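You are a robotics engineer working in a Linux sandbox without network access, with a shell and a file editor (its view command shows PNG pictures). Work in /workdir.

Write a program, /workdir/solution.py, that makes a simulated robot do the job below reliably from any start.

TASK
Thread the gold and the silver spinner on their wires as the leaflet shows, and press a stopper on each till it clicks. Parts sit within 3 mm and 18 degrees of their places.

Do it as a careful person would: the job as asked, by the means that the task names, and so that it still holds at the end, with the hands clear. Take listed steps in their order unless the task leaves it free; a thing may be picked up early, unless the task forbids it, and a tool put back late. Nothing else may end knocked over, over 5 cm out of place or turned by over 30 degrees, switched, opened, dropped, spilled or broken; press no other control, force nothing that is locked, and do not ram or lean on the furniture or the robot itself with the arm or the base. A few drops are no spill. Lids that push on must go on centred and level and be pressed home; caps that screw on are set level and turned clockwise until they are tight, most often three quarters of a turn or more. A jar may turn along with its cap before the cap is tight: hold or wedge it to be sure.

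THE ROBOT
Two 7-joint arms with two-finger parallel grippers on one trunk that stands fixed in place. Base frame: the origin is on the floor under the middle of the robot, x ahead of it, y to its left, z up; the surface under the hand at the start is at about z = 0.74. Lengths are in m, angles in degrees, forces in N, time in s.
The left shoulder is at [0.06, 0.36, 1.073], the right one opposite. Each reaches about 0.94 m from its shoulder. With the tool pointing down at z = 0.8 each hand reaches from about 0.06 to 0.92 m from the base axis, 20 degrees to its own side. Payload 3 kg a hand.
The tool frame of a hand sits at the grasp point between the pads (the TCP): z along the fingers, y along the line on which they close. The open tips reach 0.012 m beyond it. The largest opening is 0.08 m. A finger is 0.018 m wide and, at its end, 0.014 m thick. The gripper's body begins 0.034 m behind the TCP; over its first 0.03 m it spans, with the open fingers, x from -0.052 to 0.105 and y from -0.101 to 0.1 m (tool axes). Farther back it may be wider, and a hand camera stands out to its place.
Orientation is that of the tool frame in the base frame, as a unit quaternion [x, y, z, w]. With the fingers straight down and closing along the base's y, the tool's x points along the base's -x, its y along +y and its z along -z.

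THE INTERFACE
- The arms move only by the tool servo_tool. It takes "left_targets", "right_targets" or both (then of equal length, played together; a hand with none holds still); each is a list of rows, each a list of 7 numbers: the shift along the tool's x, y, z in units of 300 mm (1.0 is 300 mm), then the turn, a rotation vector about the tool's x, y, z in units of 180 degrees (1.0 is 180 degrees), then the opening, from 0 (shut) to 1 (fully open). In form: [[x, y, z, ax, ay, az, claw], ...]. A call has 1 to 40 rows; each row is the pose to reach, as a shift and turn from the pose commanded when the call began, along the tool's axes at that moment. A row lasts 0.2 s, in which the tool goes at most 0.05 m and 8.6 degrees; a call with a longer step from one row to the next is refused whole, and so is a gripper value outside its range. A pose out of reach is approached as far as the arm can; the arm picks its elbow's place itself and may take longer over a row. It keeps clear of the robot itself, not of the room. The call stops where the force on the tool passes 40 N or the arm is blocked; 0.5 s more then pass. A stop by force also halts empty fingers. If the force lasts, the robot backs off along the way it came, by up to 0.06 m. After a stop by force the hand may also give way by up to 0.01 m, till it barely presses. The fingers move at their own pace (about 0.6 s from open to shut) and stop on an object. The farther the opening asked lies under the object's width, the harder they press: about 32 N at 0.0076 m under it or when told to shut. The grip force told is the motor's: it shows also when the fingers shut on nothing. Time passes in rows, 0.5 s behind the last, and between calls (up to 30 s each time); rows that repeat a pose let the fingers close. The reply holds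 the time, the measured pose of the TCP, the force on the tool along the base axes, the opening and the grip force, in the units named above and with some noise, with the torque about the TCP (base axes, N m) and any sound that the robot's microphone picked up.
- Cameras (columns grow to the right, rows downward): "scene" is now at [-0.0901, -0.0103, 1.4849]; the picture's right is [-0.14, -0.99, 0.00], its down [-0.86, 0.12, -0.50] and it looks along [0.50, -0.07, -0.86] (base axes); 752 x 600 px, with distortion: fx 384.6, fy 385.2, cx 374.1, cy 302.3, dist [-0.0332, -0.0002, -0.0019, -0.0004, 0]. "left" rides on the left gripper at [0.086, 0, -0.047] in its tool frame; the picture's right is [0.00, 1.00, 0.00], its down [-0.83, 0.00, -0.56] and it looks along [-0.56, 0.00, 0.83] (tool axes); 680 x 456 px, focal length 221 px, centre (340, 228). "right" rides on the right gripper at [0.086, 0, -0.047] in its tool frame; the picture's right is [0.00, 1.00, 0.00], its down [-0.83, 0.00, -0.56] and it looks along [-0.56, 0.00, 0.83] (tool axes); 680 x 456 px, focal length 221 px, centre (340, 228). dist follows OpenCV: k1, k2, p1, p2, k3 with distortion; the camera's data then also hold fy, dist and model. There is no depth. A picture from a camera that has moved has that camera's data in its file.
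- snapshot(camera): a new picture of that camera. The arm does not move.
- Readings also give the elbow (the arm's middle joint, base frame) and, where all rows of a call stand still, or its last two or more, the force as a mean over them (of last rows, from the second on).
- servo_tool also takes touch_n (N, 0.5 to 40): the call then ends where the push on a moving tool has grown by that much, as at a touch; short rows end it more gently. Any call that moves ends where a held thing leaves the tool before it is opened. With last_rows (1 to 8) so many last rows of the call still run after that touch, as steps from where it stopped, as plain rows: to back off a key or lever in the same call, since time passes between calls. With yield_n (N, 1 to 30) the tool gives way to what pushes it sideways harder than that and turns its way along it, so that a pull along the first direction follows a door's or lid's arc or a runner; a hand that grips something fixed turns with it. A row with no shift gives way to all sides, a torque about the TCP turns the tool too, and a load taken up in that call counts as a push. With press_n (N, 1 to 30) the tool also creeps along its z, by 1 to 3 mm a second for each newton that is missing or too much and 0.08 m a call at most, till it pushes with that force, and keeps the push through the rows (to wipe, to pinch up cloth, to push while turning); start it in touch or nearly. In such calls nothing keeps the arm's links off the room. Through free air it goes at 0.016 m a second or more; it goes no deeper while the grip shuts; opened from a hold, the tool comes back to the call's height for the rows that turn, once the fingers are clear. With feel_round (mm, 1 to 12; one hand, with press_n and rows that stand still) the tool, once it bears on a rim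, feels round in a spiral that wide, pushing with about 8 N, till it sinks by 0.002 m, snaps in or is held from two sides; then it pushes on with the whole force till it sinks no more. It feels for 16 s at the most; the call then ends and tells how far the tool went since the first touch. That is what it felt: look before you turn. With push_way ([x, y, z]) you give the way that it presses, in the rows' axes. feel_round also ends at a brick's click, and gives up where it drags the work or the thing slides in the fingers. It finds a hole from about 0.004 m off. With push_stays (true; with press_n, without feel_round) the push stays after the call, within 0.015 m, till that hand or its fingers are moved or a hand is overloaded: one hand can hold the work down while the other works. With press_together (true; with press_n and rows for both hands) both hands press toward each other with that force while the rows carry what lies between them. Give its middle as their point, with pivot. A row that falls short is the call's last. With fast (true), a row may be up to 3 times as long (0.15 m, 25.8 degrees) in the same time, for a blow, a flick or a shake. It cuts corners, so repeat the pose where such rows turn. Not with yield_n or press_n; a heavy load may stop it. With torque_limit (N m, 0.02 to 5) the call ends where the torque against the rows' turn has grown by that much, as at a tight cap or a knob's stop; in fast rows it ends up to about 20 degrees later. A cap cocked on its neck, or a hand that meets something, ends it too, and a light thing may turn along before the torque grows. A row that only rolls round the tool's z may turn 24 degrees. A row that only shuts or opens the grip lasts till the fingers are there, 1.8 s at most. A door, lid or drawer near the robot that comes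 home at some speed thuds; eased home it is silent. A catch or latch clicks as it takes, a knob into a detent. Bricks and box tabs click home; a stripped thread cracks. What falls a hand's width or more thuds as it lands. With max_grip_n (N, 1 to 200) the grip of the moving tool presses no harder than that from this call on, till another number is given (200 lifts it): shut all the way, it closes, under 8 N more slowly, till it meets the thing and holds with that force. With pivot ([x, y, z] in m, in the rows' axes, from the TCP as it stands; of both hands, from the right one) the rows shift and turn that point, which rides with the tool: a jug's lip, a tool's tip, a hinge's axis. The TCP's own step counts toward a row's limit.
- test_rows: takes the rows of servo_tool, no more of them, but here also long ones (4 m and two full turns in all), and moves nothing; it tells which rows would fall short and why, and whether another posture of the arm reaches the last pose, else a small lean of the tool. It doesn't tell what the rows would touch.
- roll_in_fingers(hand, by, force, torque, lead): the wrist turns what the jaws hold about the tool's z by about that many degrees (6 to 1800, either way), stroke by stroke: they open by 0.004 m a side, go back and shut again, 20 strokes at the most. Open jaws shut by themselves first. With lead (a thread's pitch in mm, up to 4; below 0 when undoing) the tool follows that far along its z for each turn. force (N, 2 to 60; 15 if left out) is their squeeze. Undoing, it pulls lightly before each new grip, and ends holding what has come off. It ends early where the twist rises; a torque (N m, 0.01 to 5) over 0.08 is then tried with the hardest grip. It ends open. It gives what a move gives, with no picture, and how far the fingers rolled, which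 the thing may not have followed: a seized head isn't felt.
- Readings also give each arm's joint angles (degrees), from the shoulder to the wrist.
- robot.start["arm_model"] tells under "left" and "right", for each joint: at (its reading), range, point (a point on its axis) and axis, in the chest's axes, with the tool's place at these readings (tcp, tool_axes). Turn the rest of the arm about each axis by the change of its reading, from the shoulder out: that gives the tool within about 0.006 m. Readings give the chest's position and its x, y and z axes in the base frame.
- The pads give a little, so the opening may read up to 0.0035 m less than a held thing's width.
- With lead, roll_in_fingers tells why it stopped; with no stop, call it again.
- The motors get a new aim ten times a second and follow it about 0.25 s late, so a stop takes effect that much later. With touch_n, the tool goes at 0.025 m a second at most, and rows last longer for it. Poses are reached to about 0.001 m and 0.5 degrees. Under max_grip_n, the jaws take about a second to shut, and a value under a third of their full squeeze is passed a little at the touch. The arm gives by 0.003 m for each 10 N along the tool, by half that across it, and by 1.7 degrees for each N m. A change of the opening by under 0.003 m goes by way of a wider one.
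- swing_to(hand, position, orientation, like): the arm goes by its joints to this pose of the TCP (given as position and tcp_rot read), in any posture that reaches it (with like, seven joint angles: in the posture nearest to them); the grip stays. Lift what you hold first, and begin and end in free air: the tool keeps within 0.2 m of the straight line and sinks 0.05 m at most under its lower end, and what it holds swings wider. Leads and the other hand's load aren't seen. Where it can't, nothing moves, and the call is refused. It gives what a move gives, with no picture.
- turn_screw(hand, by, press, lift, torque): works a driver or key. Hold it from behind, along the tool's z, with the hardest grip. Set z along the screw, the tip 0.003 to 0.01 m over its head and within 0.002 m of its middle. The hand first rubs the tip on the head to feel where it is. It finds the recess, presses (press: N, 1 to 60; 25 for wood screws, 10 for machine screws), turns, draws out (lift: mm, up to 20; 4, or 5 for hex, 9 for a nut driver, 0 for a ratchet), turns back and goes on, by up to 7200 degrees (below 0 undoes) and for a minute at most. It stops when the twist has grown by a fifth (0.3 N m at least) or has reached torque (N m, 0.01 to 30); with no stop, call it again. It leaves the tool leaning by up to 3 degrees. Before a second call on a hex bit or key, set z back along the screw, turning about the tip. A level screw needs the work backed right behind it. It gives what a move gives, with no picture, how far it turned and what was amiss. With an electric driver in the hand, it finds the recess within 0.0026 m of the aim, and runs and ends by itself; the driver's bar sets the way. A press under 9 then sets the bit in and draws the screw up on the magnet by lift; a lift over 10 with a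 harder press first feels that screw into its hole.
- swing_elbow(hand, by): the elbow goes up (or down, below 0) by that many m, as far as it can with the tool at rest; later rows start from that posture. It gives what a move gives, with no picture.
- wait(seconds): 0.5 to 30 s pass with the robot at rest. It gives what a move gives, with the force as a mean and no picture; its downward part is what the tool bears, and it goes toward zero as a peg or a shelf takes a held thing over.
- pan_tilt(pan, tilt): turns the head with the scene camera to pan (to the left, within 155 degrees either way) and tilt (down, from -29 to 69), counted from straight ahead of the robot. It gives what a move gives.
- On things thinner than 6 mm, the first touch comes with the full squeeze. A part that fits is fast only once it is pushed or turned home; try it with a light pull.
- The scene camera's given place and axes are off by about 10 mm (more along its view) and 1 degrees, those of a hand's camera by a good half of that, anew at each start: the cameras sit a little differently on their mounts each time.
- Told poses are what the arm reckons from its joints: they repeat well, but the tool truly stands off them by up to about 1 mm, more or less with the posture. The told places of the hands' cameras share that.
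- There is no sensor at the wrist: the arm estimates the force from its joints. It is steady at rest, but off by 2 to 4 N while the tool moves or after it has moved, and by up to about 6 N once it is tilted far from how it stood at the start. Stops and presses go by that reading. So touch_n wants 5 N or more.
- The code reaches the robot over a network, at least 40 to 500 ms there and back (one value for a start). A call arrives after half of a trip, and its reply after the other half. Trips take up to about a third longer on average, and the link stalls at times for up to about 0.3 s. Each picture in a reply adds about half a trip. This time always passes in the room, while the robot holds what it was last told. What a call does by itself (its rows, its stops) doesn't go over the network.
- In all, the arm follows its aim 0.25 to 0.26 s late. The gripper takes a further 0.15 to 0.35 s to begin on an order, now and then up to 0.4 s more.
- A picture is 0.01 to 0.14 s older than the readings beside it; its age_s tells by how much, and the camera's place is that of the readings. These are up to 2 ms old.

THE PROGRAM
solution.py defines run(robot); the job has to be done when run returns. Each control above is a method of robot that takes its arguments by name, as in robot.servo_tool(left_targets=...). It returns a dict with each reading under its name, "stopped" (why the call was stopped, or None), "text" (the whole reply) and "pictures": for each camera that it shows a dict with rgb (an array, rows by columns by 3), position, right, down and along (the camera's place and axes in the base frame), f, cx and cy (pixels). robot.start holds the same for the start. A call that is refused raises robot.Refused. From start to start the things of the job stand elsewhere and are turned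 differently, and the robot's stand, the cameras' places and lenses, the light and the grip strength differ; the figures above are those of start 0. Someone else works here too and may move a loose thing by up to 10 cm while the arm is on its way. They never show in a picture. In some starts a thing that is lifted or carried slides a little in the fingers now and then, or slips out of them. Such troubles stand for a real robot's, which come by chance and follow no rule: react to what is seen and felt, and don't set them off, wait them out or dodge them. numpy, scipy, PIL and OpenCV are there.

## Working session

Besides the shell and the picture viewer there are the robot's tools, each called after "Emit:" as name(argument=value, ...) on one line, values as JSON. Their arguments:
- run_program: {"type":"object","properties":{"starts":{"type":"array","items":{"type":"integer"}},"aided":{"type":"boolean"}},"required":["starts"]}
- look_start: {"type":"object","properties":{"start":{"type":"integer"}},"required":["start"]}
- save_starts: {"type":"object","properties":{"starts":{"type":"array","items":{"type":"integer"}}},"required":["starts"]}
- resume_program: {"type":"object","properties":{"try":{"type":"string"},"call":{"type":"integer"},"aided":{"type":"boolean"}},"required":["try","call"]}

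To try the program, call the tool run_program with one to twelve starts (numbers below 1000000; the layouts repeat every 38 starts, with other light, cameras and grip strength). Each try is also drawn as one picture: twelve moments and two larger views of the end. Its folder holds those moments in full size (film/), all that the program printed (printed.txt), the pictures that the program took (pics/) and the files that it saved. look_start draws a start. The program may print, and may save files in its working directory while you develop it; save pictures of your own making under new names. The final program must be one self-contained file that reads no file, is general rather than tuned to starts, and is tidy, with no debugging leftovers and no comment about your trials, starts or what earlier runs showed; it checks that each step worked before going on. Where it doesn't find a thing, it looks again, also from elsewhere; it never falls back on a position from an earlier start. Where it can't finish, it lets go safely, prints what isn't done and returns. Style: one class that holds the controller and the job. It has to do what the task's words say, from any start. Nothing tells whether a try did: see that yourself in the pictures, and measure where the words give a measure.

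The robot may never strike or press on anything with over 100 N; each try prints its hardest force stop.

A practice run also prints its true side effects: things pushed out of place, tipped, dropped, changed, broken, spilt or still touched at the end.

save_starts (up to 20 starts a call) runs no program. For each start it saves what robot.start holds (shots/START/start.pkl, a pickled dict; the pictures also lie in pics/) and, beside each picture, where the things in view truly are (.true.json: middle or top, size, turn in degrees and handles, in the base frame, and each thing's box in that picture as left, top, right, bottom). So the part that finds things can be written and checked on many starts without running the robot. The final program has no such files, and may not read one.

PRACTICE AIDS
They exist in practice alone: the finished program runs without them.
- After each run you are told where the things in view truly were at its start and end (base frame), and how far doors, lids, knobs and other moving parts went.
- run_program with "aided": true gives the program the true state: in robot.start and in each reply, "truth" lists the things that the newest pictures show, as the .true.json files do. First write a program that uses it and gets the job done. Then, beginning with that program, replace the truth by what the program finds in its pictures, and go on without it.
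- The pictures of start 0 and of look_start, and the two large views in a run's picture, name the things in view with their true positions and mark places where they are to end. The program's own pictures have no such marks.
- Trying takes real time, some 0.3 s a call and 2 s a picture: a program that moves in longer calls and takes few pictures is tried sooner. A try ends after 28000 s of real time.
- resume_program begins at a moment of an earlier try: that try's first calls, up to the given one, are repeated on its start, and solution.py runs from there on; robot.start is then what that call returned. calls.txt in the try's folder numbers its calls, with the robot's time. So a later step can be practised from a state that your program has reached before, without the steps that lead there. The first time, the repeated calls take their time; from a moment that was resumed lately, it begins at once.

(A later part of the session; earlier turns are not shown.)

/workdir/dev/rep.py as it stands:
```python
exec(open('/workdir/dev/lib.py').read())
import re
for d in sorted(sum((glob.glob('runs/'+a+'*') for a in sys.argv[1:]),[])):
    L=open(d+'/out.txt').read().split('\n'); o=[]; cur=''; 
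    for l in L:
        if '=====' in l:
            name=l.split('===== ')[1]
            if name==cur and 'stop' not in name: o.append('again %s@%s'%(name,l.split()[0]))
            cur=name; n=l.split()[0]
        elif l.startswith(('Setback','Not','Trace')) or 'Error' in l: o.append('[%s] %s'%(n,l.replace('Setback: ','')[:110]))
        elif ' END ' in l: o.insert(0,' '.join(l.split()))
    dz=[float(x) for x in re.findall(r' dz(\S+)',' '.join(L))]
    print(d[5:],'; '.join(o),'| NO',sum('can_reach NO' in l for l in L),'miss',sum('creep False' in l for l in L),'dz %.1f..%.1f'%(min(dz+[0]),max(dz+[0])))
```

Emit:
run_program(starts=[47,48,50,52,55,56,57,59,61,63,67,74], aided=true)

```text
start 47: the program ran to its end; ended at 1163 s after 766 calls; force stops 0; side effects: none; picture: runs/027_start47/film.png
truly, at the start (base frame, m): spinner jig middle [0.72, -0.09, 0.811], turned 179.0 degrees; red bead middle [0.864, 0.303, 0.747], turned -22.0 degrees; brass spinner body middle [0.585, 0.063, 0.753], turned 73.0 degrees; yellow bead middle [0.605, 0.188, 0.746], turned 53.0 degrees; gold spinner blade middle [0.753, -0.002, 0.744], turned 12.0 degrees; orange bead middle [0.709, 0.165, 0.76], turned 97.0 degrees; green bead middle [0.613, -0.189, 0.747], turned -76.0 degrees; nickel spinner body middle [0.714, -0.369, 0.762], turned 116.0 degrees; white bead middle [0.851, -0.164, 0.746], turned -104.0 degrees; blue bead middle [0.787, -0.231, 0.76], turned -88.0 degrees; silver spinner blade middle [0.691, -0.185, 0.745], turned 29.0 degrees; pink bead middle [0.719, -0.293, 0.76], turned -88.0 degrees; wire stopper middle [0.833, 0.165, 0.746], turned -170.0 degrees; wire stopper middle [0.832, 0.035, 0.746], turned -94.0 degrees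; gold spinner board middle [0.734, 0.168, 0.769], turned -83.0 degrees; silver spinner board middle [0.744, -0.292, 0.769], turned -88.0 degrees
truly, at the end (base frame, m): spinner jig middle [0.621, -0.094, 0.811], turned -179.0 degrees; red bead middle [0.676, -0.093, 0.794], turned -30.0 degrees; brass spinner body middle [0.676, -0.092, 0.815], turned 101.0 degrees; yellow bead middle [0.677, -0.093, 0.834], turned 50.0 degrees; black bead middle [0.676, -0.093, 0.845], turned 97.0 degrees; gold spinner blade middle [0.688, -0.092, 0.84], turned 3.0 degrees; orange bead middle [0.677, -0.093, 0.867], turned 95.0 degrees; green bead middle [0.566, -0.095, 0.794], turned -71.0 degrees; nickel spinner body middle [0.567, -0.094, 0.815], turned 111.0 degrees; white bead middle [0.566, -0.095, 0.834], turned -107.0 degrees; blue bead middle [0.566, -0.095, 0.845], turned -85.0 degrees; silver spinner blade middle [0.555, -0.095, 0.84], turned -176.0 degrees; pink bead middle [0.566, -0.095, 0.867], turned -87.0 degrees; wire stopper middle [0.566, -0.094, 0.881], turned -165.0 degrees; wire stopper middle [0.676, -0.093, 0.881], turned -97.0 degrees

start 48: the program ran to its end; ended at 1038 s after 743 calls; force stops 0; side effects: none; picture: runs/027_start48/film.png
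truly, at the start (base frame, m): spinner jig middle [0.614, 0.042, 0.811], turned 179.0 degrees; red bead middle [0.633, 0.325, 0.747], turned -162.0 degrees; brass spinner body middle [0.623, -0.081, 0.753], turned 45.0 degrees; yellow bead middle [0.749, 0.321, 0.755], turned 68.0 degrees; black bead middle [0.801, 0.163, 0.76], turned 87.0 degrees; gold spinner blade middle [0.793, 0.024, 0.744], turned 16.0 degrees; orange bead middle [0.734, 0.226, 0.76], turned 87.0 degrees; green bead middle [0.767, -0.238, 0.756], turned 110.0 degrees; nickel spinner body middle [0.6, -0.147, 0.753], turned 138.0 degrees; white bead middle [0.81, -0.383, 0.746], turned -16.0 degrees; blue bead middle [0.809, -0.192, 0.76], turned -91.0 degrees; silver spinner blade middle [0.601, -0.236, 0.744], turned 65.0 degrees; pink bead middle [0.738, -0.251, 0.76], turned -91.0 degrees; wire stopper middle [0.613, 0.265, 0.746], turned -82.0 degrees; wire stopper middle [0.741, -0.13, 0.746], turned -18.0 degrees; gold spinner board middle [0.759, 0.225, 0.769], turned -93.0 degrees
truly, at the end (base frame, m): spinner jig middle [0.614, 0.042, 0.811], turned 179.0 degrees; red bead middle [0.669, 0.041, 0.794], turned -161.0 degrees; brass spinner body middle [0.669, 0.04, 0.815], turned 41.0 degrees; yellow bead middle [0.67, 0.041, 0.834], turned 70.0 degrees; black bead middle [0.67, 0.041, 0.845], turned 86.0 degrees; gold spinner blade middle [0.68, 0.041, 0.84], turned 3.0 degrees; orange bead middle [0.669, 0.04, 0.867], turned 91.0 degrees; green bead middle [0.559, 0.043, 0.794], turned 108.0 degrees; nickel spinner body middle [0.56, 0.043, 0.815], turned 126.0 degrees; white bead middle [0.559, 0.043, 0.834], turned 1.0 degrees; blue bead middle [0.559, 0.043, 0.845],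 turned -76.0 degrees; silver spinner blade middle [0.548, 0.042, 0.84], turned -176.0 degrees; pink bead middle [0.559, 0.042, 0.867], turned -89.0 degrees; wire stopper middle [0.669, 0.04, 0.881], turned -85.0 degrees; wire stopper middle [0.559, 0.043, 0.881], turned -15.0 degrees

start 50: the program ran to its end; ended at 1223 s after 727 calls; force stops 0; side effects: none; picture: runs/027_start50/film.png
truly, at the start (base frame, m): spinner jig middle [0.645, -0.118, 0.811], turned -93.0 degrees; red bead middle [0.729, -0.073, 0.747], turned 143.0 degrees; brass spinner body middle [0.574, 0.203, 0.753], turned 171.0 degrees; yellow bead middle [0.757, 0.117, 0.755], turned -67.0 degrees; black bead middle [0.733, 0.087, 0.76], turned 90.0 degrees; gold spinner blade middle [0.589, 0.044, 0.748], turned 15.0 degrees; orange bead middle [0.663, 0.147, 0.76], turned 90.0 degrees; green bead middle [0.564, -0.347, 0.747], turned 70.0 degrees; nickel spinner body middle [0.783, -0.097, 0.753], turned -166.0 degrees; white bead middle [0.752, -0.496, 0.746], turned 23.0 degrees; blue bead middle [0.748, -0.277, 0.76], turned -91.0 degrees; silver spinner blade middle [0.787, -0.178, 0.744], turned 79.0 degrees; pink bead middle [0.677, -0.336, 0.76], turned -91.0 degrees; wire stopper middle [0.563, -0.119, 0.746], turned -124.0 degrees; wire stopper middle [0.691, -0.307, 0.755], turned -18.0 degrees; gold spinner board middle [0.688, 0.147, 0.769], turned -90.0 degrees
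truly, at the end (base frame, m): spinner jig middle [0.645, -0.118, 0.811], turned -93.0 degrees; red bead middle [0.647, -0.063, 0.794], turned 152.0 degrees; brass spinner body middle [0.648, -0.063, 0.815], turned -177.0 degrees; yellow bead middle [0.647, -0.063, 0.834], turned -64.0 degrees; gold spinner blade middle [0.648, -0.052, 0.84], turned 88.0 degrees; green bead middle [0.642, -0.172, 0.794], turned 68.0 degrees; nickel spinner body middle [0.642, -0.172, 0.815], turned -167.0 degrees; white bead middle [0.642, -0.173, 0.834], turned 16.0 degrees; silver spinner blade middle [0.641, -0.184, 0.84], turned -92.0 degrees; pink bead middle [0.642, -0.173, 0.867], turned -88.0 degrees; wire stopper middle [0.642, -0.173, 0.881], turned -124.0 degrees; wire stopper middle [0.647, -0.063, 0.881], turned -23.0 degrees

start 52: the program ran to its end; ended at 1442 s after 829 calls; force stops 0; side effects: none; picture: runs/027_start52/film.png
truly, at the start (base frame, m): spinner jig middle [0.665, -0.068, 0.811], turned -168.0 degrees; red bead middle [0.806, -0.074, 0.747], turned -124.0 degrees; brass spinner body middle [0.852, 0.14, 0.753], turned -142.0 degrees; yellow bead middle [0.851, 0.286, 0.746], turned 52.0 degrees; black bead middle [0.783, 0.137, 0.76], turned 90.0 degrees; gold spinner blade middle [0.851, 0.238, 0.744], turned -43.0 degrees; orange bead middle [0.713, 0.197, 0.76], turned 90.0 degrees; green bead middle [0.86, -0.286, 0.747], turned 73.0 degrees; nickel spinner body middle [0.618, 0.078, 0.753], turned -26.0 degrees; white bead middle [0.606, -0.154, 0.746], turned 107.0 degrees; blue bead middle [0.808, -0.214, 0.76], turned -93.0 degrees; silver spinner blade middle [0.628, -0.289, 0.744], turned -102.0 degrees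; pink bead middle [0.734, -0.27, 0.76], turned -93.0 degrees; wire stopper middle [0.702, 0.119, 0.755], turned -70.0 degrees; wire stopper middle [0.661, -0.421, 0.746], turned 66.0 degrees; gold spinner board middle [0.738, 0.197, 0.769], turned -90.0 degrees
truly, at the end (base frame, m): spinner jig middle [0.665, -0.068, 0.811], turned -168.0 degrees; red bead middle [0.718, -0.056, 0.794], turned -112.0 degrees; brass spinner body middle [0.718, -0.056, 0.815], turned -145.0 degrees; yellow bead middle [0.718, -0.056, 0.834], turned 38.0 degrees; black bead middle [0.719, -0.056, 0.845], turned 75.0 degrees; gold spinner blade middle [0.729, -0.052, 0.84], turned 19.0 degrees; orange bead middle [0.719, -0.056, 0.867], turned 94.0 degrees; green bead middle [0.611, -0.079, 0.794], turned 73.0 degrees; nickel spinner body middle [0.611, -0.079, 0.815], turned -28.0 degrees; white bead middle [0.611, -0.079, 0.834], turned 107.0 degrees; blue bead middle [0.612, -0.079, 0.845], turned -89.0 degrees; silver spinner blade middle [0.6, -0.082, 0.84], turned -167.0 degrees; pink bead middle [0.611, -0.08, 0.867], turned -100.0 degrees; wire stopper middle [0.718, -0.056, 0.881], turned -71.0 degrees; wire stopper middle [0.611, -0.079, 0.881], turned 61.0 degrees

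start 55: the program ran to its end; ended at 1075 s after 730 calls; force stops 0; side effects: none; picture: runs/027_start55/film.png
truly, at the start (base frame, m): spinner jig middle [0.587, 0.048, 0.811], turned -19.0 degrees; red bead middle [0.64, -0.089, 0.747], turned 33.0 degrees; brass spinner body middle [0.686, 0.378, 0.753], turned 58.0 degrees; yellow bead middle [0.735, 0.27, 0.746], turned -8.0 degrees; black bead middle [0.683, 0.187, 0.76], turned 90.0 degrees; gold spinner blade middle [0.564, 0.405, 0.744], turned -57.0 degrees; orange bead middle [0.613, 0.247, 0.76], turned 90.0 degrees; green bead middle [0.563, -0.05, 0.747], turned -38.0 degrees; nickel spinner body middle [0.627, -0.147, 0.762], turned -86.0 degrees; white bead middle [0.76, -0.24, 0.746], turned -4.0 degrees; blue bead middle [0.682, -0.185, 0.76], turned -92.0 degrees; silver spinner blade middle [0.706, -0.136, 0.748], turned -127.0 degrees; pink bead middle [0.61, -0.242, 0.76], turned -92.0 degrees; wire stopper middle [0.771, -0.066, 0.746], turned -162.0 degrees; wire stopper middle [0.515, -0.225, 0.746], turned 143.0 degrees; gold spinner board middle [0.638, 0.247, 0.769], turned -90.0 degrees
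truly, at the end (base frame, m): spinner jig middle [0.587, 0.048, 0.811], turned -19.0 degrees; red bead middle [0.535, 0.066, 0.794], turned 50.0 degrees; brass spinner body middle [0.536, 0.066, 0.815], turned -87.0 degrees; yellow bead middle [0.535, 0.067, 0.834], turned 21.0 degrees; black bead middle [0.535, 0.067, 0.845], turned 97.0 degrees; gold spinner blade middle [0.524, 0.07, 0.84], turned 162.0 degrees; orange bead middle [0.535, 0.067, 0.867], turned 91.0 degrees; green bead middle [0.639, 0.031, 0.794], turned -9.0 degrees; nickel spinner body middle [0.639, 0.03, 0.815], turned -86.0 degrees; white bead middle [0.639, 0.031, 0.834], turned -5.0 degrees; blue bead middle [0.639, 0.031, 0.845], turned -111.0 degrees; silver spinner blade middle [0.65, 0.026, 0.84], turned -24.0 degrees; pink bead middle [0.639, 0.031, 0.867], turned -100.0 degrees; wire stopper middle [0.535, 0.066, 0.881], turned -167.0 degrees; wire stopper middle [0.639, 0.031, 0.881], turned 140.0 degrees

start 56: the program ran to its end; ended at 1106 s after 743 calls; force stops 0; side effects: none; picture: runs/027_start56/film.png
truly, at the start (base frame, m): spinner jig middle [0.623, 0.043, 0.811], turned 84.0 degrees; red bead middle [0.782, 0.325, 0.747], turned -62.0 degrees; brass spinner body middle [0.55, -0.069, 0.753], turned -44.0 degrees; yellow bead middle [0.454, 0.415, 0.746], turned -129.0 degrees; black bead middle [0.648, 0.257, 0.76], turned 93.0 degrees; gold spinner blade middle [0.498, 0.048, 0.744], turned 48.0 degrees; orange bead middle [0.574, 0.312, 0.76], turned 93.0 degrees; green bead middle [0.586, -0.323, 0.747], turned 9.0 degrees; nickel spinner body middle [0.479, -0.165, 0.753], turned -53.0 degrees; white bead middle [0.494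, -0.209, 0.746], turned -177.0 degrees; blue bead middle [0.674, -0.156, 0.76], turned -93.0 degrees; silver spinner blade middle [0.78, -0.125, 0.744], turned -90.0 degrees; pink bead middle [0.601, -0.213, 0.76], turned -93.0 degrees; wire stopper middle [0.729, -0.009, 0.746], turned 98.0 degrees; wire stopper middle [0.518, 0.013, 0.746], turned -57.0 degrees; silver spinner board middle [0.626, -0.214, 0.769], turned -93.0 degrees
truly, at the end (base frame, m): spinner jig middle [0.623, 0.043, 0.811], turned 84.0 degrees; red bead middle [0.617, -0.012, 0.794], turned -61.0 degrees; brass spinner body middle [0.618, -0.013, 0.815], turned -44.0 degrees; yellow bead middle [0.618, -0.012, 0.834], turned -130.0 degrees; black bead middle [0.618, -0.011, 0.845], turned 95.0 degrees; gold spinner blade middle [0.618, -0.023, 0.84], turned -91.0 degrees; orange bead middle [0.618, -0.012, 0.867], turned 89.0 degrees; green bead middle [0.629, 0.097, 0.794], turned 15.0 degrees; nickel spinner body middle [0.629, 0.098, 0.815], turned -51.0 degrees; white bead middle [0.629, 0.097, 0.834], turned -178.0 degrees; blue bead middle [0.629, 0.097, 0.845], turned -124.0 degrees; silver spinner blade middle [0.63, 0.109, 0.84], turned 86.0 degrees; wire stopper middle [0.629, 0.097, 0.881], turned 92.0 degrees; wire stopper middle [0.618, -0.012, 0.881], turned -56.0 degrees

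start 57: the program ran to its end; ended at 1155 s after 754 calls; force stops 0; side effects: none; picture: runs/027_start57/film.png
truly, at the start (base frame, m): spinner jig middle [0.602, -0.106, 0.811], turned -174.0 degrees; red bead middle [0.756, 0.051, 0.747], turned -53.0 degrees; brass spinner body middle [0.796, -0.143, 0.753], turned 153.0 degrees; yellow bead middle [0.861, 0.282, 0.746], turned 25.0 degrees; black bead middle [0.76, 0.133, 0.76], turned 85.0 degrees; gold spinner blade middle [0.613, 0.017, 0.745], turned 15.0 degrees; orange bead middle [0.696, 0.199, 0.76], turned 85.0 degrees; green bead middle [0.581, -0.255, 0.747], turned 156.0 degrees; nickel spinner body middle [0.719, 0.048, 0.753], turned -53.0 degrees; white bead middle [0.866, -0.069, 0.746], turned 67.0 degrees; blue bead middle [0.783, -0.233, 0.76], turned -90.0 degrees; silver spinner blade middle [0.676, -0.27, 0.753], turned -149.0 degrees; pink bead middle [0.713, -0.293, 0.76], turned -90.0 degrees; wire stopper middle [0.662, -0.023, 0.746], turned -121.0 degrees; wire stopper middle [0.845, -0.275, 0.746], turned 132.0 degrees; gold spinner board middle [0.721, 0.197, 0.769], turned -95.0 degrees
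truly, at the end (base frame, m): spinner jig middle [0.602, -0.106, 0.811], turned -174.0 degrees; red bead middle [0.657, -0.1, 0.794], turned -59.0 degrees; brass spinner body middle [0.657, -0.101, 0.815], turned 153.0 degrees; yellow bead middle [0.657, -0.1, 0.834], turned 8.0 degrees; black bead middle [0.656, -0.1, 0.845], turned 77.0 degrees; gold spinner blade middle [0.668, -0.098, 0.84], turned 9.0 degrees; orange bead middle [0.657, -0.101, 0.867], turned 81.0 degrees; green bead middle [0.548, -0.112, 0.794], turned 158.0 degrees; nickel spinner body middle [0.548, -0.111, 0.815], turned -60.0 degrees; silver spinner blade middle [0.537, -0.112, 0.84], turned -174.0 degrees; pink bead middle [0.548, -0.111, 0.867], turned -103.0 degrees; wire stopper middle [0.548, -0.111, 0.881], turned -125.0 degrees; wire stopper middle [0.657, -0.1, 0.881], turned 139.0 degrees

start 59: the program ran to its end; ended at 1408 s after 985 calls; force stops 0; side effects: none; picture: runs/027_start59/film.png
truly, at the start (base frame, m): spinner jig middle [0.594, -0.029, 0.811], turned -63.0 degrees; red bead middle [0.584, 0.303, 0.748], turned 35.0 degrees; brass spinner body middle [0.812, 0.315, 0.753], turned 50.0 degrees; yellow bead middle [0.771, 0.122, 0.755], turned 69.0 degrees; black bead middle [0.733, 0.137, 0.76], turned 90.0 degrees; gold spinner blade middle [0.553, 0.164, 0.744], turned 119.0 degrees; orange bead middle [0.663, 0.197, 0.76], turned 90.0 degrees; green bead middle [0.741, 0.021, 0.747], turned 135.0 degrees; nickel spinner body middle [0.641, -0.417, 0.753], turned -53.0 degrees; white bead middle [0.772, -0.382, 0.755], turned -155.0 degrees; blue bead middle [0.733, -0.233, 0.76], turned -90.0 degrees; silver spinner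 blade middle [0.833, -0.193, 0.747], turned -79.0 degrees; pink bead middle [0.663, -0.293, 0.76], turned -90.0 degrees; wire stopper middle [0.735, 0.069, 0.746], turned -175.0 degrees; wire stopper middle [0.805, -0.304, 0.746], turned 158.0 degrees; gold spinner board middle [0.688, 0.197, 0.769], turned -90.0 degrees
truly, at the end (base frame, m): spinner jig middle [0.594, -0.029, 0.811], turned -63.0 degrees; red bead middle [0.569, 0.02, 0.794], turned 23.0 degrees; brass spinner body middle [0.568, 0.02, 0.815], turned 52.0 degrees; yellow bead middle [0.569, 0.02, 0.834], turned 67.0 degrees; gold spinner blade middle [0.564, 0.03, 0.84], turned 117.0 degrees; nickel spinner body middle [0.618, -0.078, 0.815], turned -52.0 degrees; silver spinner blade middle [0.624, -0.088, 0.84], turned -60.0 degrees; wire stopper middle [0.619, -0.078, 0.881], turned 137.0 degrees; wire stopper middle [0.569, 0.02, 0.881], turned 155.0 degrees

start 61: the program ran to its end; ended at 1447 s after 848 calls; force stops 0; side effects: none; picture: runs/027_start61/film.png
truly, at the start (base frame, m): spinner jig middle [0.511, 0.079, 0.811], turned 67.0 degrees; red bead middle [0.711, 0.202, 0.756], turned -153.0 degrees; brass spinner body middle [0.549, 0.232, 0.753], turned 63.0 degrees; yellow bead middle [0.803, 0.415, 0.746], turned 51.0 degrees; black bead middle [0.746, 0.218, 0.76], turned 85.0 degrees; gold spinner blade middle [0.627, 0.323, 0.748], turned 26.0 degrees; orange bead middle [0.681, 0.284, 0.76], turned 85.0 degrees; green bead middle [0.692, -0.278, 0.756], turned 84.0 degrees; nickel spinner body middle [0.759, -0.062, 0.753], turned 177.0 degrees; white bead middle [0.526, -0.052, 0.746], turned 70.0 degrees; blue bead middle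 [0.752, -0.142, 0.76], turned -90.0 degrees; silver spinner blade middle [0.59, -0.204, 0.744], turned -180.0 degrees; pink bead middle [0.682, -0.202, 0.76], turned -90.0 degrees; wire stopper middle [0.607, 0.076, 0.746], turned 113.0 degrees; wire stopper middle [0.825, 0.105, 0.746], turned -126.0 degrees; silver spinner board middle [0.707, -0.202, 0.769], turned -90.0 degrees
truly, at the end (base frame, m): spinner jig middle [0.511, 0.079, 0.811], turned 67.0 degrees; red bead middle [0.488, 0.028, 0.794], turned -147.0 degrees; brass spinner body middle [0.489, 0.029, 0.815], turned 67.0 degrees; yellow bead middle [0.489, 0.029, 0.834], turned 54.0 degrees; black bead middle [0.489, 0.029, 0.845], turned 88.0 degrees; gold spinner blade middle [0.485, 0.018, 0.84], turned -112.0 degrees; orange bead middle [0.489, 0.028, 0.867], turned 86.0 degrees; green bead middle [0.532, 0.13, 0.794], turned 106.0 degrees; nickel spinner body middle [0.532, 0.129, 0.815], turned -164.0 degrees; white bead middle [0.532, 0.13, 0.834], turned 61.0 degrees; blue bead middle [0.532, 0.129, 0.845], turned -102.0 degrees; silver spinner blade middle [0.536, 0.14, 0.84], turned 71.0 degrees; pink bead middle [0.532, 0.13, 0.867], turned -89.0 degrees; wire stopper middle [0.489, 0.028, 0.881], turned 113.0 degrees; wire stopper middle [0.532, 0.129, 0.881], turned -118.0 degrees

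start 63: the program ran to its end; ended at 1497 s after 948 calls; force stops 0; side effects: none; picture: runs/027_start63/film.png
truly, at the start (base frame, m): spinner jig middle [0.772, -0.017, 0.811], turned -169.0 degrees; red bead middle [0.63, 0.051, 0.747], turned 128.0 degrees; brass spinner body middle [0.881, 0.185, 0.753], turned 144.0 degrees; yellow bead middle [0.761, 0.416, 0.746], turned 150.0 degrees; black bead middle [0.761, 0.194, 0.76], turned 83.0 degrees; gold spinner blade middle [0.759, 0.348, 0.748], turned -78.0 degrees; orange bead middle [0.699, 0.262, 0.76], turned 83.0 degrees; green bead middle [0.896, -0.211, 0.747], turned -115.0 degrees; nickel spinner body middle [0.674, -0.129, 0.753], turned -18.0 degrees; white bead middle [0.59, -0.191, 0.746], turned -43.0 degrees; blue bead middle [0.801, -0.189, 0.76], turned -89.0 degrees; silver spinner blade middle [0.788, -0.405, 0.744], turned 0.0 degrees; pink bead middle [0.732, -0.251, 0.76], turned -89.0 degrees; wire stopper middle [0.595, 0.171, 0.746], turned -28.0 degrees; wire stopper middle [0.884, -0.311, 0.746], turned -69.0 degrees; silver spinner board middle [0.757, -0.25, 0.769], turned -89.0 degrees
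truly, at the end (base frame, m): spinner jig middle [0.772, -0.017, 0.811], turned -169.0 degrees; red bead middle [0.826, -0.007, 0.794], turned -141.0 degrees; brass spinner body middle [0.827, -0.007, 0.815], turned 142.0 degrees; yellow bead middle [0.826, -0.007, 0.834], turned -178.0 degrees; black bead middle [0.827, -0.008, 0.845], turned 112.0 degrees; gold spinner blade middle [0.824, 0.004, 0.84], turned 105.0 degrees; orange bead middle [0.827, -0.007, 0.867], turned -16.0 degrees; green bead middle [0.718, -0.028, 0.794], turned 137.0 degrees; nickel spinner body middle [0.719, -0.028, 0.815], turned -18.0 degrees; white bead middle [0.718, -0.027, 0.834], turned -44.0 degrees; blue bead middle [0.719, -0.028, 0.845], turned -80.0 degrees; silver spinner blade middle [0.707, -0.03, 0.84], turned -170.0 degrees; pink bead middle [0.718, -0.028, 0.867], turned -86.0 degrees; wire stopper middle [0.718, -0.028, 0.881], turned -111.0 degrees; wire stopper middle [0.826, -0.007, 0.881], turned 131.0 degrees

start 67: the program ran to its end; ended at 1515 s after 1007 calls; force stops 0; side effects: none; picture: runs/027_start67/film.png
truly, at the start (base frame, m): spinner jig middle [0.593, 0.067, 0.811], turned -126.0 degrees; red bead middle [0.825, 0.272, 0.747], turned -173.0 degrees; brass spinner body middle [0.728, 0.173, 0.746], turned -180.0 degrees; yellow bead middle [0.81, 0.348, 0.746], turned 118.0 degrees; black bead middle [0.733, 0.237, 0.76], turned 90.0 degrees; gold spinner blade middle [0.718, 0.413, 0.747], turned -160.0 degrees; orange bead middle [0.663, 0.297, 0.76], turned 90.0 degrees; green bead middle [0.813, -0.185, 0.747], turned -75.0 degrees; nickel spinner body middle [0.751, -0.303, 0.753], turned 144.0 degrees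; white bead middle [0.72, -0.295, 0.746], turned -125.0 degrees; blue bead middle [0.744, -0.129, 0.76], turned -102.0 degrees; silver spinner blade middle [0.789, -0.084, 0.745], turned -12.0 degrees; pink bead middle [0.663, -0.173, 0.76], turned -102.0 degrees; wire stopper middle [0.567, 0.271, 0.746], turned 45.0 degrees; wire stopper middle [0.832, 0.032, 0.746], turned -135.0 degrees; gold spinner board middle [0.688, 0.297, 0.769], turned -90.0 degrees
truly, at the end (base frame, m): spinner jig middle [0.593, 0.067, 0.811], turned -126.0 degrees; brass spinner body middle [0.625, 0.112, 0.815], turned 93.0 degrees; yellow bead middle [0.625, 0.111, 0.834], turned 117.0 degrees; black bead middle [0.626, 0.111, 0.845], turned 119.0 degrees; gold spinner blade middle [0.631, 0.121, 0.84], turned 60.0 degrees; orange bead middle [0.625, 0.111, 0.867], turned 103.0 degrees; green bead middle [0.56, 0.022, 0.794], turned -162.0 degrees; nickel spinner body middle [0.561, 0.022, 0.815], turned 148.0 degrees; white bead middle [0.561, 0.023, 0.834], turned -117.0 degrees; blue bead middle [0.56, 0.023, 0.845], turned -93.0 degrees; silver spinner blade middle [0.553, 0.014, 0.84], turned -132.0 degrees; pink bead middle [0.56, 0.022, 0.867], turned -105.0 degrees; wire stopper middle [0.625, 0.111, 0.881], turned -31.0 degrees; wire stopper middle [0.56, 0.022, 0.881], turned 143.0 degrees

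start 74: the program ran to its end; ended at 1659 s after 1015 calls; force stops 0; side effects: none; picture: runs/027_start74/film.png
truly, at the start (base frame, m): spinner jig middle [0.68, -0.007, 0.811], turned -90.0 degrees; red bead middle [0.698, 0.124, 0.747], turned 10.0 degrees; brass spinner body middle [0.646, 0.374, 0.753], turned -18.0 degrees; yellow bead middle [0.816, 0.065, 0.746], turned 116.0 degrees; black bead middle [0.733, 0.187, 0.76], turned 90.0 degrees; gold spinner blade middle [0.735, 0.344, 0.75], turned 107.0 degrees; orange bead middle [0.663, 0.247, 0.76], turned 90.0 degrees; green bead middle [0.881, -0.262, 0.747], turned 50.0 degrees; nickel spinner body middle [0.545, -0.174, 0.753], turned -93.0 degrees; white bead middle [0.69, -0.178, 0.755], turned 106.0 degrees; blue bead middle [0.757, -0.196, 0.76], turned -80.0 degrees; silver spinner blade middle [0.606, -0.072, 0.744], turned -117.0 degrees; pink bead middle [0.699, -0.267, 0.76], turned -80.0 degrees; wire stopper middle [0.747, 0.081, 0.746], turned 92.0 degrees; wire stopper middle [0.649, -0.264, 0.755], turned 12.0 degrees; silver spinner board middle [0.723, -0.263, 0.769], turned -80.0 degrees
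truly, at the end (base frame, m): spinner jig middle [0.671, -0.053, 0.811], turned -90.0 degrees; red bead middle [0.671, 0.002, 0.794], turned 14.0 degrees; brass spinner body middle [0.672, 0.002, 0.815], turned -18.0 degrees; yellow bead middle [0.67, 0.002, 0.834], turned 117.0 degrees; black bead middle [0.672, 0.001, 0.845], turned 87.0 degrees; gold spinner blade middle [0.671, 0.013, 0.84], turned 88.0 degrees; orange bead middle [0.671, 0.002, 0.867], turned 104.0 degrees; green bead middle [0.671, -0.107, 0.794], turned -8.0 degrees; nickel spinner body middle [0.671, -0.108, 0.815], turned -98.0 degrees; silver spinner blade middle [0.67, -0.12, 0.84], turned -95.0 degrees; wire stopper middle [0.671, -0.108, 0.881], turned 82.0 degrees; wire stopper middle [0.671, 0.002, 0.881], turned 16.0 degrees
```

```bash
cd /workdir && python dev/rep.py 027 | cut -c1-900
```

```text
027_start47 766 1163 END cpu 560 [7, 7]; again silver blade@458; again silver blade@508 | NO 0 miss 3 dz -1.0..2.1
027_start48 743 1038 END cpu 218 [7, 7] | NO 0 miss 6 dz -1.3..1.9
027_start50 727 1223 END cpu 416 [7, 7]; again silver blade@484 | NO 0 miss 2 dz -0.9..2.6
027_start52 829 1442 END cpu 531 [7, 7]; again gold blade@422; again gold blade@478 | NO 0 miss 2 dz -1.7..2.4
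027_start55 730 1074 END cpu 269 [7, 7]; [120] the brass body isn't where it was seen.; again brass body@131; again yellow bead@247 | NO 0 miss 2 dz -1.7..1.7
027_start56 743 1106 END cpu 284 [7, 7]; [203] the yellow bead isn't where it was seen.; again yellow bead@214; again silver blade@487 | NO 0 miss 2 dz -1.6..1.7
027_start57 754 1155 END cpu 436 [7, 7]; again white bead@279; [328] the jig has been moved.; again black bead@347 | NO 1 miss 4 dz -1.3..1.6
027_start59 985 1408 END cpu 453 [7, 7]; again silver blade@495; [697] the grey stopper isn't where it was seen.; [761] the grey stopper can't be brought over its wire. | NO 0 miss 3 dz -1.4..1.6
027_start61 848 1446 END cpu 593 [7, 7]; [241] the white bead isn't where it was seen.; again white bead@251; again gold blade@465; again silver blade@568 | NO 0 miss 3 dz -2.6..1.2
027_start63 948 1497 END cpu 219 [7, 7]; again gold blade@464; [464] there is no room to turn the gold blade.; [464] there is no room to turn the gold blade.; [464] there is no room to turn the gold blade.; [464] there is no room to turn the gold blade.; [464] there is no room to turn the gold blade.; [464] there is no room to turn the gold blade.; [590] there is no room to turn the gold blade.; [590] there is no room to turn the gold blade.; [590] there is no room to turn the gold blade.; [590] there is no room to turn the gold blade.; [590] there is no room to turn the gold blade.; [590] there is no room to turn the gold blade.; [743] the stopper didn't click.; [795] there is no room to turn the gold blade.; [795] there is no room to turn the gold blade.; [795] there is no room to turn the gold blade.; [795] there is no room to turn the gold blade.; [795] there is no room to turn the g
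027_start67 1007 1515 END cpu 558 [7, 7]; [77] the green bead isn't where it was seen.; again green bead@88; again gold blade@538; again silver blade@683; again silver blade@732 | NO 0 miss 5 dz -1.4..1.7
027_start74 1015 1659 END cpu 732 [7, 7]; again green bead@142; again green bead@194; again silver blade@603; [603] the silver blade isn't on its wire.; again silver blade@706 | NO 0 miss 5 dz -6.0..17.4
```

```bash
cd /workdir && cat dev/seg.sh; sh dev/seg.sh 027_start63 415 520 fit_jig | grep -v "no room" | cut -c1-170; echo; sh dev/seg.sh 027_start63 743 795 fit_jig | grep -v "no room" | cut -c1-260
```

```text
# seg.sh run from to [pattern to drop]
awk -v a=$2 -v b=$3 '{if($1+0>0)n=$1+0; if(n>=a&&n<=b)print}' runs/$1/out.txt | grep -v -E "plan_carry NONE|place_jig|${4:-xxxx}" | awk '/plan_carry/{p=$0;next} {if(p)print p; p=""; print}' | sed -E 's/ +/ /g; s/TRUE err/E/' | cut -c1-${W:-130}
 422 661 sight_on_wire blue bead 0.80 dz-0.5 [719. -28.7 845.4] t0 y-169 E [-0. -0.7 0.4] t0 y-80 
 422 661 ===== gold blade
 424 667 plan_carry l c6.0(1.0,1.0) p-10>-10 w9 o[-4.5 9. ] 
 428 672 choose_plan lay 5.0 
 430 676 sight 0.67/0.67 b0.72 [755.3 365.7 745. ] t52 y-76 E [ 0.4 -1.7 -1.5] t52 y-78 
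 432 679 sight 0.67/0.64 b1.40 [755.1 366.3 745.1] t53 y-76 E [ 0.4 -1.1 -1.2] t52 y-78 
 435 683 sight 0.66/0.61 b2.19 [755.1 366.8 745.7] t53 y-76 E [ 0.4 -0.5 -0.6] t52 y-78 
 440 694 sight 0.64/0.47 b2.05 [755.2 367.5 746.2] t53 y-76 E [ 0.5 0.1 -0.1] t52 y-78 
 440 694 plan_carry l c5.0(0.7,0.3) p10>10 w9 o[4.5 9. ] 
 442 694 choose_plan lay 4.7 
 446 704 sight 0.63/0.52 b2.03 [755.2 367.4 746.1] t53 y-76 E [ 0.5 0. -0.1] t52 y-78 
 448 708 sight 0.62/0.49 b2.02 [755.2 367.4 746.1] t53 y-76 E [ 0.5 0. -0.1] t52 y-78 
 451 714 sight 0.61/0.50 b2.03 [755.2 367.4 746.1] t53 y-76 E [ 0.5 -0. -0.2] t52 y-78 (4s)
 451 714 plan_carry l c4.8(0.4,0.4) p10>10 w9 o[4.5 9. ] 
 453 714 choose_plan lay 4.4 
 457 727 set_jaws width 6.9 F[-1.1 1. 1.1] 
 464 744 ===== gold blade
 464 744 plan_carry l c10.2(0.5,8.5) p3>-50 w7 o[3. 7.] 
 469 748 sight 0.57/0.57 b-0.18 [545.1 252.8 752.4] t119 y157 E [-0.2 -0.6 4.1] t40 y172 
 472 751 sight 0.52/0.48 b-0.26 [544.4 252.8 754.7] t115 y158 E [-0.5 -0.5 4.9] t40 y172 
 475 755 sight 0.46/0.46 b0.06 [546. 252.8 747.5] t34 y172 E [ 0.9 -0.2 -1.3] t40 y172 
 480 764 sight 0.58/0.54 b0.45 [545.7 252.9 746.1] t41 y170 E [ 0.1 -0.4 -0.1] t40 y172 
 480 764 plan_carry l c12.3(2.0,8.5) p1>-40 w7 o[3. 8.] 
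 485 772 sight 0.56/0.51 b0.34 [545.7 252.9 746.1] t41 y170 E [ 0.1 -0.4 -0.1] t40 y172 
 488 777 sight 0.56/0.48 b0.34 [545.7 252.9 746. ] t41 y170 E [ 0.1 -0.4 -0.1] t40 y172 
 491 782 sight 0.56/0.48 b0.33 [545.8 252.9 746. ] t42 y170 E [ 0.1 -0.3 -0.1] t40 y172 
 491 782 plan_carry l c11.2(0.4,8.2) p1>-40 w7 o[3. 9.] 
 497 792 set_jaws width 7.2 F[-0.7 2.2 1.5] 
 505 805 sight_in_hand 0.61 moved [-0. 0. -0.] turned [-0. 0. -0.4] E [-0.4 -0.1 0.6] t1 y102 
 505 805 sight_in_hand 0.61 moved [-0. 0. -0.] turned [-0. 0. -0.4] E [-0.4 -0.1 0.6] t1 y102 
 505 805 sight_in_hand 0.62 moved [-0.1 0. -0.1] turned [-1.7 -1. -1.3] E [-0.6 -0.3 0.8] t1 y102 
 511 814 creep True 897.4:0/0 895.4:1/2 893.2:2/1 891.5:1/3 889.2:2/1
 519 826 sight_on_wire gold blade 0.63 dz-0.1 [825.9 -6.8 856.5] t9 y104 E [-0.7 -0.2 -0.2] t9 y104 

 743 1187 ===== grey stopper
 743 1187 plan_carry r c3.9(0.8,0.9) p-20>-20 w12 o[1.5 9. ] 
 748 1193 sight 0.52/0.52 b0.00 [595.6 170.6 746.5] t0 y-0 E [ 0.6 -0.4 0.5] t0 y-28 
 751 1196 sight 0.51/0.43 b0.00 [595.8 170.4 747.1] t0 y0 E [ 0.8 -0.6 1.1] t0 y-28 
 754 1200 sight 0.45/0.42 b0.00 [595.5 170.7 746.5] t0 y0 E [ 0.5 -0.3 0.5] t0 y-28 
 754 1200 plan_carry r c4.2(0.6,0.9) p-20>-20 w12 o[3. 9.] 
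 760 1208 set_jaws width 11.1 F[-1. 0.5 -0.7] 
 768 1221 sight_in_hand 0.06 moved [0.6 0. 0.7] turned [ 0. 0. -0.] E [ 1.8 -1.2 3.1] t7 y-150 
 768 1221 sight_in_hand 0.39 moved [-1.4 0. -1.8] turned [ 0. -0. -0.] E [-0.2 -1.2 0.6] t7 y-150 
 768 1221 sight_in_hand 0.46 moved [-1.6 0. -2.1] turned [ 0. -5.7 -0. ] E [-0.4 -1.2 0.3] t7 y-150 
 776 1233 creep True 898.1:0/0 896.0:2/2 894.0:0/1 891.9:1/1
 787 1248 creep True 891.2:0/0 890.2:2/1 889.7:3/1 889.2:4/1 889.2:6/1 889.2:7/1 889.2:7/2 889.2:9/2 888.8:10/3 888.8:10/3 888.8:1
Setback: the stopper didn't click.
 795 1263 ===== grey stopper
```

```bash
cd /workdir && sh dev/seg.sh 027_start74 560 790 fit_jig | grep -v "sight_in_hand\|plan_carry NONE" | cut -c1-170
```

```text
 560 849 choose_plan push 7.1 (26s)
 564 884 sight 0.43/0.43 b-0.01 [616.9 -53.8 746.4] t43 y-118 E [1.1 0.9 0.9] t40 y-117 
 567 887 sight 0.48/0.49 b-0.05 [617.5 -54. 745.9] t43 y-120 E [1.7 0.7 0.1] t40 y-117 
 570 890 sight 0.49/0.51 b-0.11 [616.8 -53.8 746.8] t41 y-119 E [1.4 0.8 0.5] t40 y-117 
 576 902 sight 0.48/0.41 b0.54 [616.4 -53.7 747.1] t41 y-118 E [1.2 0.8 0.7] t40 y-117 
 576 902 plan_push l c3.1 o78 lean6 by [-51.4 79.4] -> [609.1 -21.8 747.1] t41 y162 (27s)
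 578 902 choose_plan push 7.0 (29s)
 583 942 sight 0.46/0.36 b0.53 [616.4 -53.7 747.1] t41 y-118 E [1.2 0.8 0.7] t40 y-117 
 586 946 sight 0.45/0.38 b0.53 [616.4 -53.7 747.1] t41 y-118 E [1.2 0.7 0.7] t40 y-117 
 589 951 sight 0.46/0.46 b0.52 [616.5 -53.8 747.1] t41 y-119 E [1.2 0.8 0.7] t40 y-117 
 589 951 plan_push l c2.5 o78 lean3 by [-46.2 69.3] -> [606.1 -21. 747.1] t41 y169 (25s)
 591 951 choose_plan push 6.8 (26s)
 599 990 creep False 757.2:0/0 756.0:0/1 755.1:-0/1 754.8:2/1 754.4:4/2
 603 999 ===== silver blade
 612 1010 find_parts 5 of 1 grey:0.42 grey:0.39 silv:0.40 (40s)
 612 1010 plan_carry r c7.0(3.1,2.0) p-11>-50 w7 o[3. 8.] 
 619 1051 sight 0.37/0.37 b0.00 [607.8 -28.1 745.1] t45 y153 E [-1.3 0.1 0.4] t40 y155 
 622 1055 sight 0.30/0.31 b-0.13 [608.1 -28. 749.7] t30 y156 E [-0.2 -0.2 -0.2] t40 y155 
 625 1060 sight 0.43/0.45 b-0.10 [608.5 -28.3 746.5] t40 y155 E [-0.5 -0.1 -0.1] t40 y155 
 631 1071 sight 0.49/0.56 b0.63 [608.4 -28.3 746.5] t41 y156 E [-0.6 -0. 0.1] t40 y155 
 631 1071 plan_carry r c5.5(0.4,1.8) p19>60 w7 o[-4.5 9. ] 
 637 1078 sight 0.48/0.43 b1.27 [608.4 -28.3 746.5] t41 y156 E [-0.6 -0. 0.1] t40 y155 
 640 1083 sight 0.50/0.53 b1.96 [608.4 -28.3 746.5] t41 y155 E [-0.6 -0. 0.1] t40 y155 
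 643 1088 sight 0.52/0.57 b2.62 [608.5 -28.2 746.5] t41 y156 E [-0.5 0. 0.1] t40 y155 
 643 1088 plan_carry r c5.3(0.2,1.8) p19>60 w7 o[-4.5 9. ] 
 649 1098 set_jaws width 7.0 F[ 0.7 -0.6 2.1] 
 661 1120 creep False 897.4:0/0 897.3:5/1
 670 1130 creep False 898.1:0/0 897.2:4/0 897.2:9/1
 679 1140 creep True 897.0:0/0 894.5:-2/2 892.6:-2/3 890.5:-1/3 888.6:-1/3
 680 1140 ! row 7 (right hand): F changed by as much as was asked None [ 673.5 -109.2 871.4] [1.4, 1.2, -0.8]
 688 1155 sight_on_wire silver blade 0.06 dz17.4 [ 671. -108.3 874. ] t9 y-138 E [-116.1 27.4 105.3] t104 y126 
 693 1163 sight_on_wire silver blade 0.15 dz2.4 [ 671.7 -108. 859. ] t9 y6 E [-96.5 36.2 90.3] t104 y126 
 699 1173 sight_on_wire silver blade 0.15 dz-6.0 [ 670.8 -107.3 850.6] t10 y-147 E [-117.3 29.9 81.8] t104 y126 
 704 1181 sight_on_wire silver blade 0.14 dz13.3 [ 671. -108.2 869.9] t9 y25 E [-98.1 39.4 101.2] t104 y126 
Setback: the silver blade isn't on its wire.
 706 1185 ===== silver blade
 722 1205 find_parts 5 of 1 grey:0.42 grey:0.39 silv:0.45 (63s)
 722 1205 plan_carry r c12.5(0.7,11.5) p-14>90 w7 o[0. 5.] 
 728 1243 sight 0.40/0.40 b-0.16 [ 783.1 -163.5 748.5] t38 y96 E [ 0. -1.3 -6.9] t104 y126 
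 731 1246 sight 0.46/0.44 b0.27 [ 781.6 -160.5 762.5] t104 y126 E [-0. -0.2 1. ] t104 y126 
 734 1250 sight 0.47/0.43 b0.02 [ 781.4 -160.2 762.1] t104 y124 E [-0.2 0.2 0.7] t104 y126 
 739 1259 sight 0.49/0.52 b0.68 [ 781.5 -160. 762. ] t104 y126 E [0. 0.4 0.7] t104 y126 
 739 1259 plan_carry r c12.5(0.7,11.5) p-14>90 w7 o[0. 5.] 
 744 1270 sight 0.47/0.36 b0.64 [ 781.5 -160.1 762. ] t104 y126 E [0. 0.3 0.6] t104 y126 
 747 1274 sight 0.48/0.45 b0.83 [ 781.5 -160.1 762. ] t104 y127 E [0. 0.3 0.6] t104 y126 
 750 1278 sight 0.47/0.41 b0.80 [ 781.4 -160.1 762. ] t104 y126 E [-0. 0.3 0.6] t104 y126 
 750 1278 plan_carry r c12.1(0.3,11.5) p-14>90 w7 o[0. 5.] 
 756 1290 set_jaws width 7.0 F[ 1.3 -0.4 0. ] 
 774 1317 creep True 887.4:0/0 885.6:-1/1 883.6:-2/1 881.7:-1/1 880.1:-1/1
 782 1330 sight_on_wire silver blade 0.48 dz0.2 [ 670.9 -107.4 856.8] t9 y109 E [-0.7 1.1 0.2] t9 y108 
```

```bash
cd /workdir && sh dev/seg.sh 027_start74 649 684 | cut -c1-170; echo; W=330 sh dev/seg.sh 027_start63 787 850 "fit_jig|no room" | grep -v " sight "; echo;  sh dev/seg.sh 027_start59 697 850 | awk '!/sight_in_hand/' | cut -c1-120
```

```text
 649 1098 set_jaws width 7.0 F[ 0.7 -0.6 2.1] 
 656 1113 fit_jig True 0.56 [671.8 -51.8 740. ] t0 y-89 
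 658 1115 sight_in_hand 0.59 moved [-0.5 0. -0.7] turned [ 0.2 0. -0.4] E [-0.5 -0. -0.1] t0 y-89 
 658 1115 sight_in_hand 0.59 moved [-0.5 0. -0.7] turned [ 0.2 0. -0.4] E [-0.5 -0. -0.1] t0 y-89 
 658 1115 sight_in_hand 0.63 moved [-0.1 0. -0.1] turned [ 2.1 -1.2 -1.1] E [-0. 0.3 0.1] t0 y-89 
 658 1115 fit_jig True 0.56 [672.2 -51.7 740. ] t0 y-89 
 661 1120 creep False 897.4:0/0 897.3:5/1
 663 1121 sight_in_hand 0.57 moved [-0.5 0. -0.7] turned [ 0.3 0. -0.3] E [-0.3 -0.2 0.8] t0 y-87 
 663 1121 sight_in_hand 0.57 moved [-0.5 0. -0.7] turned [ 0.3 0. -0.3] E [-0.3 -0.2 0.8] t0 y-87 
 663 1121 sight_in_hand 0.64 moved [-0.1 0. -0.1] turned [ 2.1 -1.2 -1. ] E [0.3 0.2 1. ] t0 y-87 
 670 1130 creep False 898.1:0/0 897.2:4/0 897.2:9/1
 672 1131 sight_in_hand 0.49 moved [-0.1 0. -0.2] turned [ 0.2 0. -1.4] E [ 0.2 -0.3 0.7] t1 y-83 
 672 1131 sight_in_hand 0.49 moved [-0.1 0. -0.2] turned [ 0.2 0. -1.4] E [ 0.2 -0.3 0.7] t1 y-83 
 672 1131 sight_in_hand 0.59 moved [0. 0. 0.] turned [ 4.2 -1.1 -2.7] E [0.5 0.4 0.6] t1 y-83 
 679 1140 creep True 897.0:0/0 894.5:-2/2 892.6:-2/3 890.5:-1/3 888.6:-1/3
 680 1140 ! row 7 (right hand): F changed by as much as was asked None [ 673.5 -109.2 871.4] [1.4, 1.2, -0.8]

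 787 1248 creep True 891.2:0/0 890.2:2/1 889.7:3/1 889.2:4/1 889.2:6/1 889.2:7/1 889.2:7/2 889.2:9/2 888.8:10/3 888.8:10/3 888.8:11/4
Setback: the stopper didn't click.
 795 1263 ===== grey stopper
 795 1263 plan_carry r c7.7(0.4,3.9) p40>-50 w12 o[-4.5 9. ] 
 829 1318 plan_carry r c9.3(0.5,4.6) p40>-50 w12 o[-6. 9.] 
 841 1339 plan_carry r c8.9(0.0,4.6) p40>-50 w12 o[-6. 9.] 
 847 1348 set_jaws width 10.8 F[ 0.2 0. -1.8] 

 697 994 fit_jig True 0.79 [592.2 -29.7 740. ] t0 y-63 
 697 994 sight_on_wire silver blade 0.53 dz-0.3 [617.1 -78.9 856.3] t8 y-60 E [-1.6 0.1 -0.1] t9 y-60 
 697 994 sight_on_wire pink bead 0.68 dz-0.3 [617.5 -78.9 867. ] t0 y-63 E [-1.5 0.1 -0. ] t3 y-96 
 697 994 ===== grey stopper
 697 994 plan_carry r c2.0(0.6,0.2) p-10>-10 w12 o[-0. 8.] 
 703 1000 sight 0.43/0.43 b0.00 [733.6 69.1 746.5] t0 y0 E [-1.4 0.1 0.5] t0 y-175 
 705 1002 sight 0.50/0.54 b0.00 [733.8 69.1 746.4] t0 y0 E [-1.2 0.1 0.4] t0 y-175 
 708 1004 sight 0.34/-0.07 b0.00 [733.9 69.2 746.2] t0 y0 E [84.9 13.2 0.2] t90 y-73 
Setback: the grey stopper isn't where it was seen.
 710 1008 ===== grey stopper
 720 1023 find_parts 1 of 1 (4s)
 720 1023 plan_carry r c1.9(0.9,0.3) p0>0 w12 o[-0. 7.] 
 724 1030 sight 0.40/0.40 b0.00 [ 803.9 -303.1 746.6] t0 y-0 E [-1.1 0.9 0.6] t0 y158 
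 726 1032 sight 0.48/0.52 b0.00 [ 804.1 -303. 746.3] t0 y-0 E [-0.9 1. 0.3] t0 y158 
 729 1035 sight 0.51/0.54 b0.00 [ 804. -303.2 746.5] t0 y0 E [-1. 0.8 0.5] t0 y158 
 729 1035 plan_carry r c1.2(0.4,0.1) p0>0 w12 o[-0. 7.] 
 735 1041 set_jaws width 11.1 F[-0.9 -0.2 1.4] 
 741 1049 fit_jig True 0.84 [592.6 -29.2 740. ] t0 y-63 
 743 1052 fit_jig True 0.88 [592.5 -29.3 740. ] t0 y-63 
 750 1061 creep True 895.9:0/0 894.7:1/0 892.9:1/1 890.8:2/1
 754 1064 ! snap [567.4 19.7 887. ] [-3.8, 1.4, 3.9]
 754 1065 creep False 889.8:0/0 888.9:-0/1 888.3:1/1 887.0:0/3
 761 1072 fit_jig True 0.80 [592.4 -29.5 740. ] t0 y-63 
 761 1072 sight_on_wire gold blade 0.56 dz-0.9 [567.6 19.5 855.7] t9 y118 E [-1.4 -0.6 -0.8] t9 y117 
 761 1072 sight_on_wire grey stopper 0.58 dz0.8 [567.6 19.7 881.3] t0 y117 E [-1.4 -0.3 0.3] t0 y155 
 761 1072 ===== grey stopper
 798 1127 find_parts 1 of 1 grey:0.41 (14s)
 798 1127 plan_carry l c1.6(0.5,0.4) p0>0 w12 o[-0. 7.] 
 803 1148 sight 0.50/0.50 b0.01 [647.8 57.1 746. ] t90 y13 E [-1.2 1.1 -0. ] t90 y-73 
 806 1152 sight 0.43/0.30 b0.09 [647.8 57.1 746. ] t90 y3 E [-1.2 1.1 -0. ] t90 y-73 
 809 1154 sight 0.42/0.41 b0.29 [647.9 57.3 746.5] t90 y10 E [-1.1 1.3 0.5] t90 y-73 
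 814 1162 sight 0.41/0.41 b0.26 [647.6 56.3 745.4] t90 y-160 E [-1.4 0.3 -0.6] t90 y-73 
 820 1171 sight 0.39/0.32 b1.05 [647.6 56.1 745.3] t90 y18 E [-1.4 0.1 -0.7] t90 y-73 
 820 1171 plan_carry r c7.1(1.5,4.1) p0>-90 w12 o[1.5 8. ] 
 828 1187 sight 0.36/0.36 b0.00 [646.6 55.8 745.9] t90 y113 E [-2.4 -0.2 -0.1] t90 y-73 
 831 1190 sight 0.38/0.42 b0.73 [648.1 56.6 745.9] t90 y11 E [-0.9 0.6 -0.1] t90 y-73 
 834 1193 sight 0.37/0.34 b1.35 [648.1 56.6 746.2] t90 y-167 E [-0.9 0.6 0.2] t90 y-73 
 839 1201 sight 0.38/0.40 b1.19 [647.5 56.3 745.4] t90 y-167 E [-1.5 0.3 -0.6] t90 y-73 
 839 1201 plan_carry r c6.0(0.9,3.7) p0>-90 w12 o[1.5 8. ] 
 845 1210 sight 0.37/0.31 b1.39 [647.6 56.3 745.4] t90 y-154 E [-1.4 0.3 -0.6] t90 y-73 
 848 1213 sight 0.38/0.39 b1.79 [647.5 56.4 745.4] t90 y-167 E [-1.5 0.4 -0.6] t90 y-73 
```

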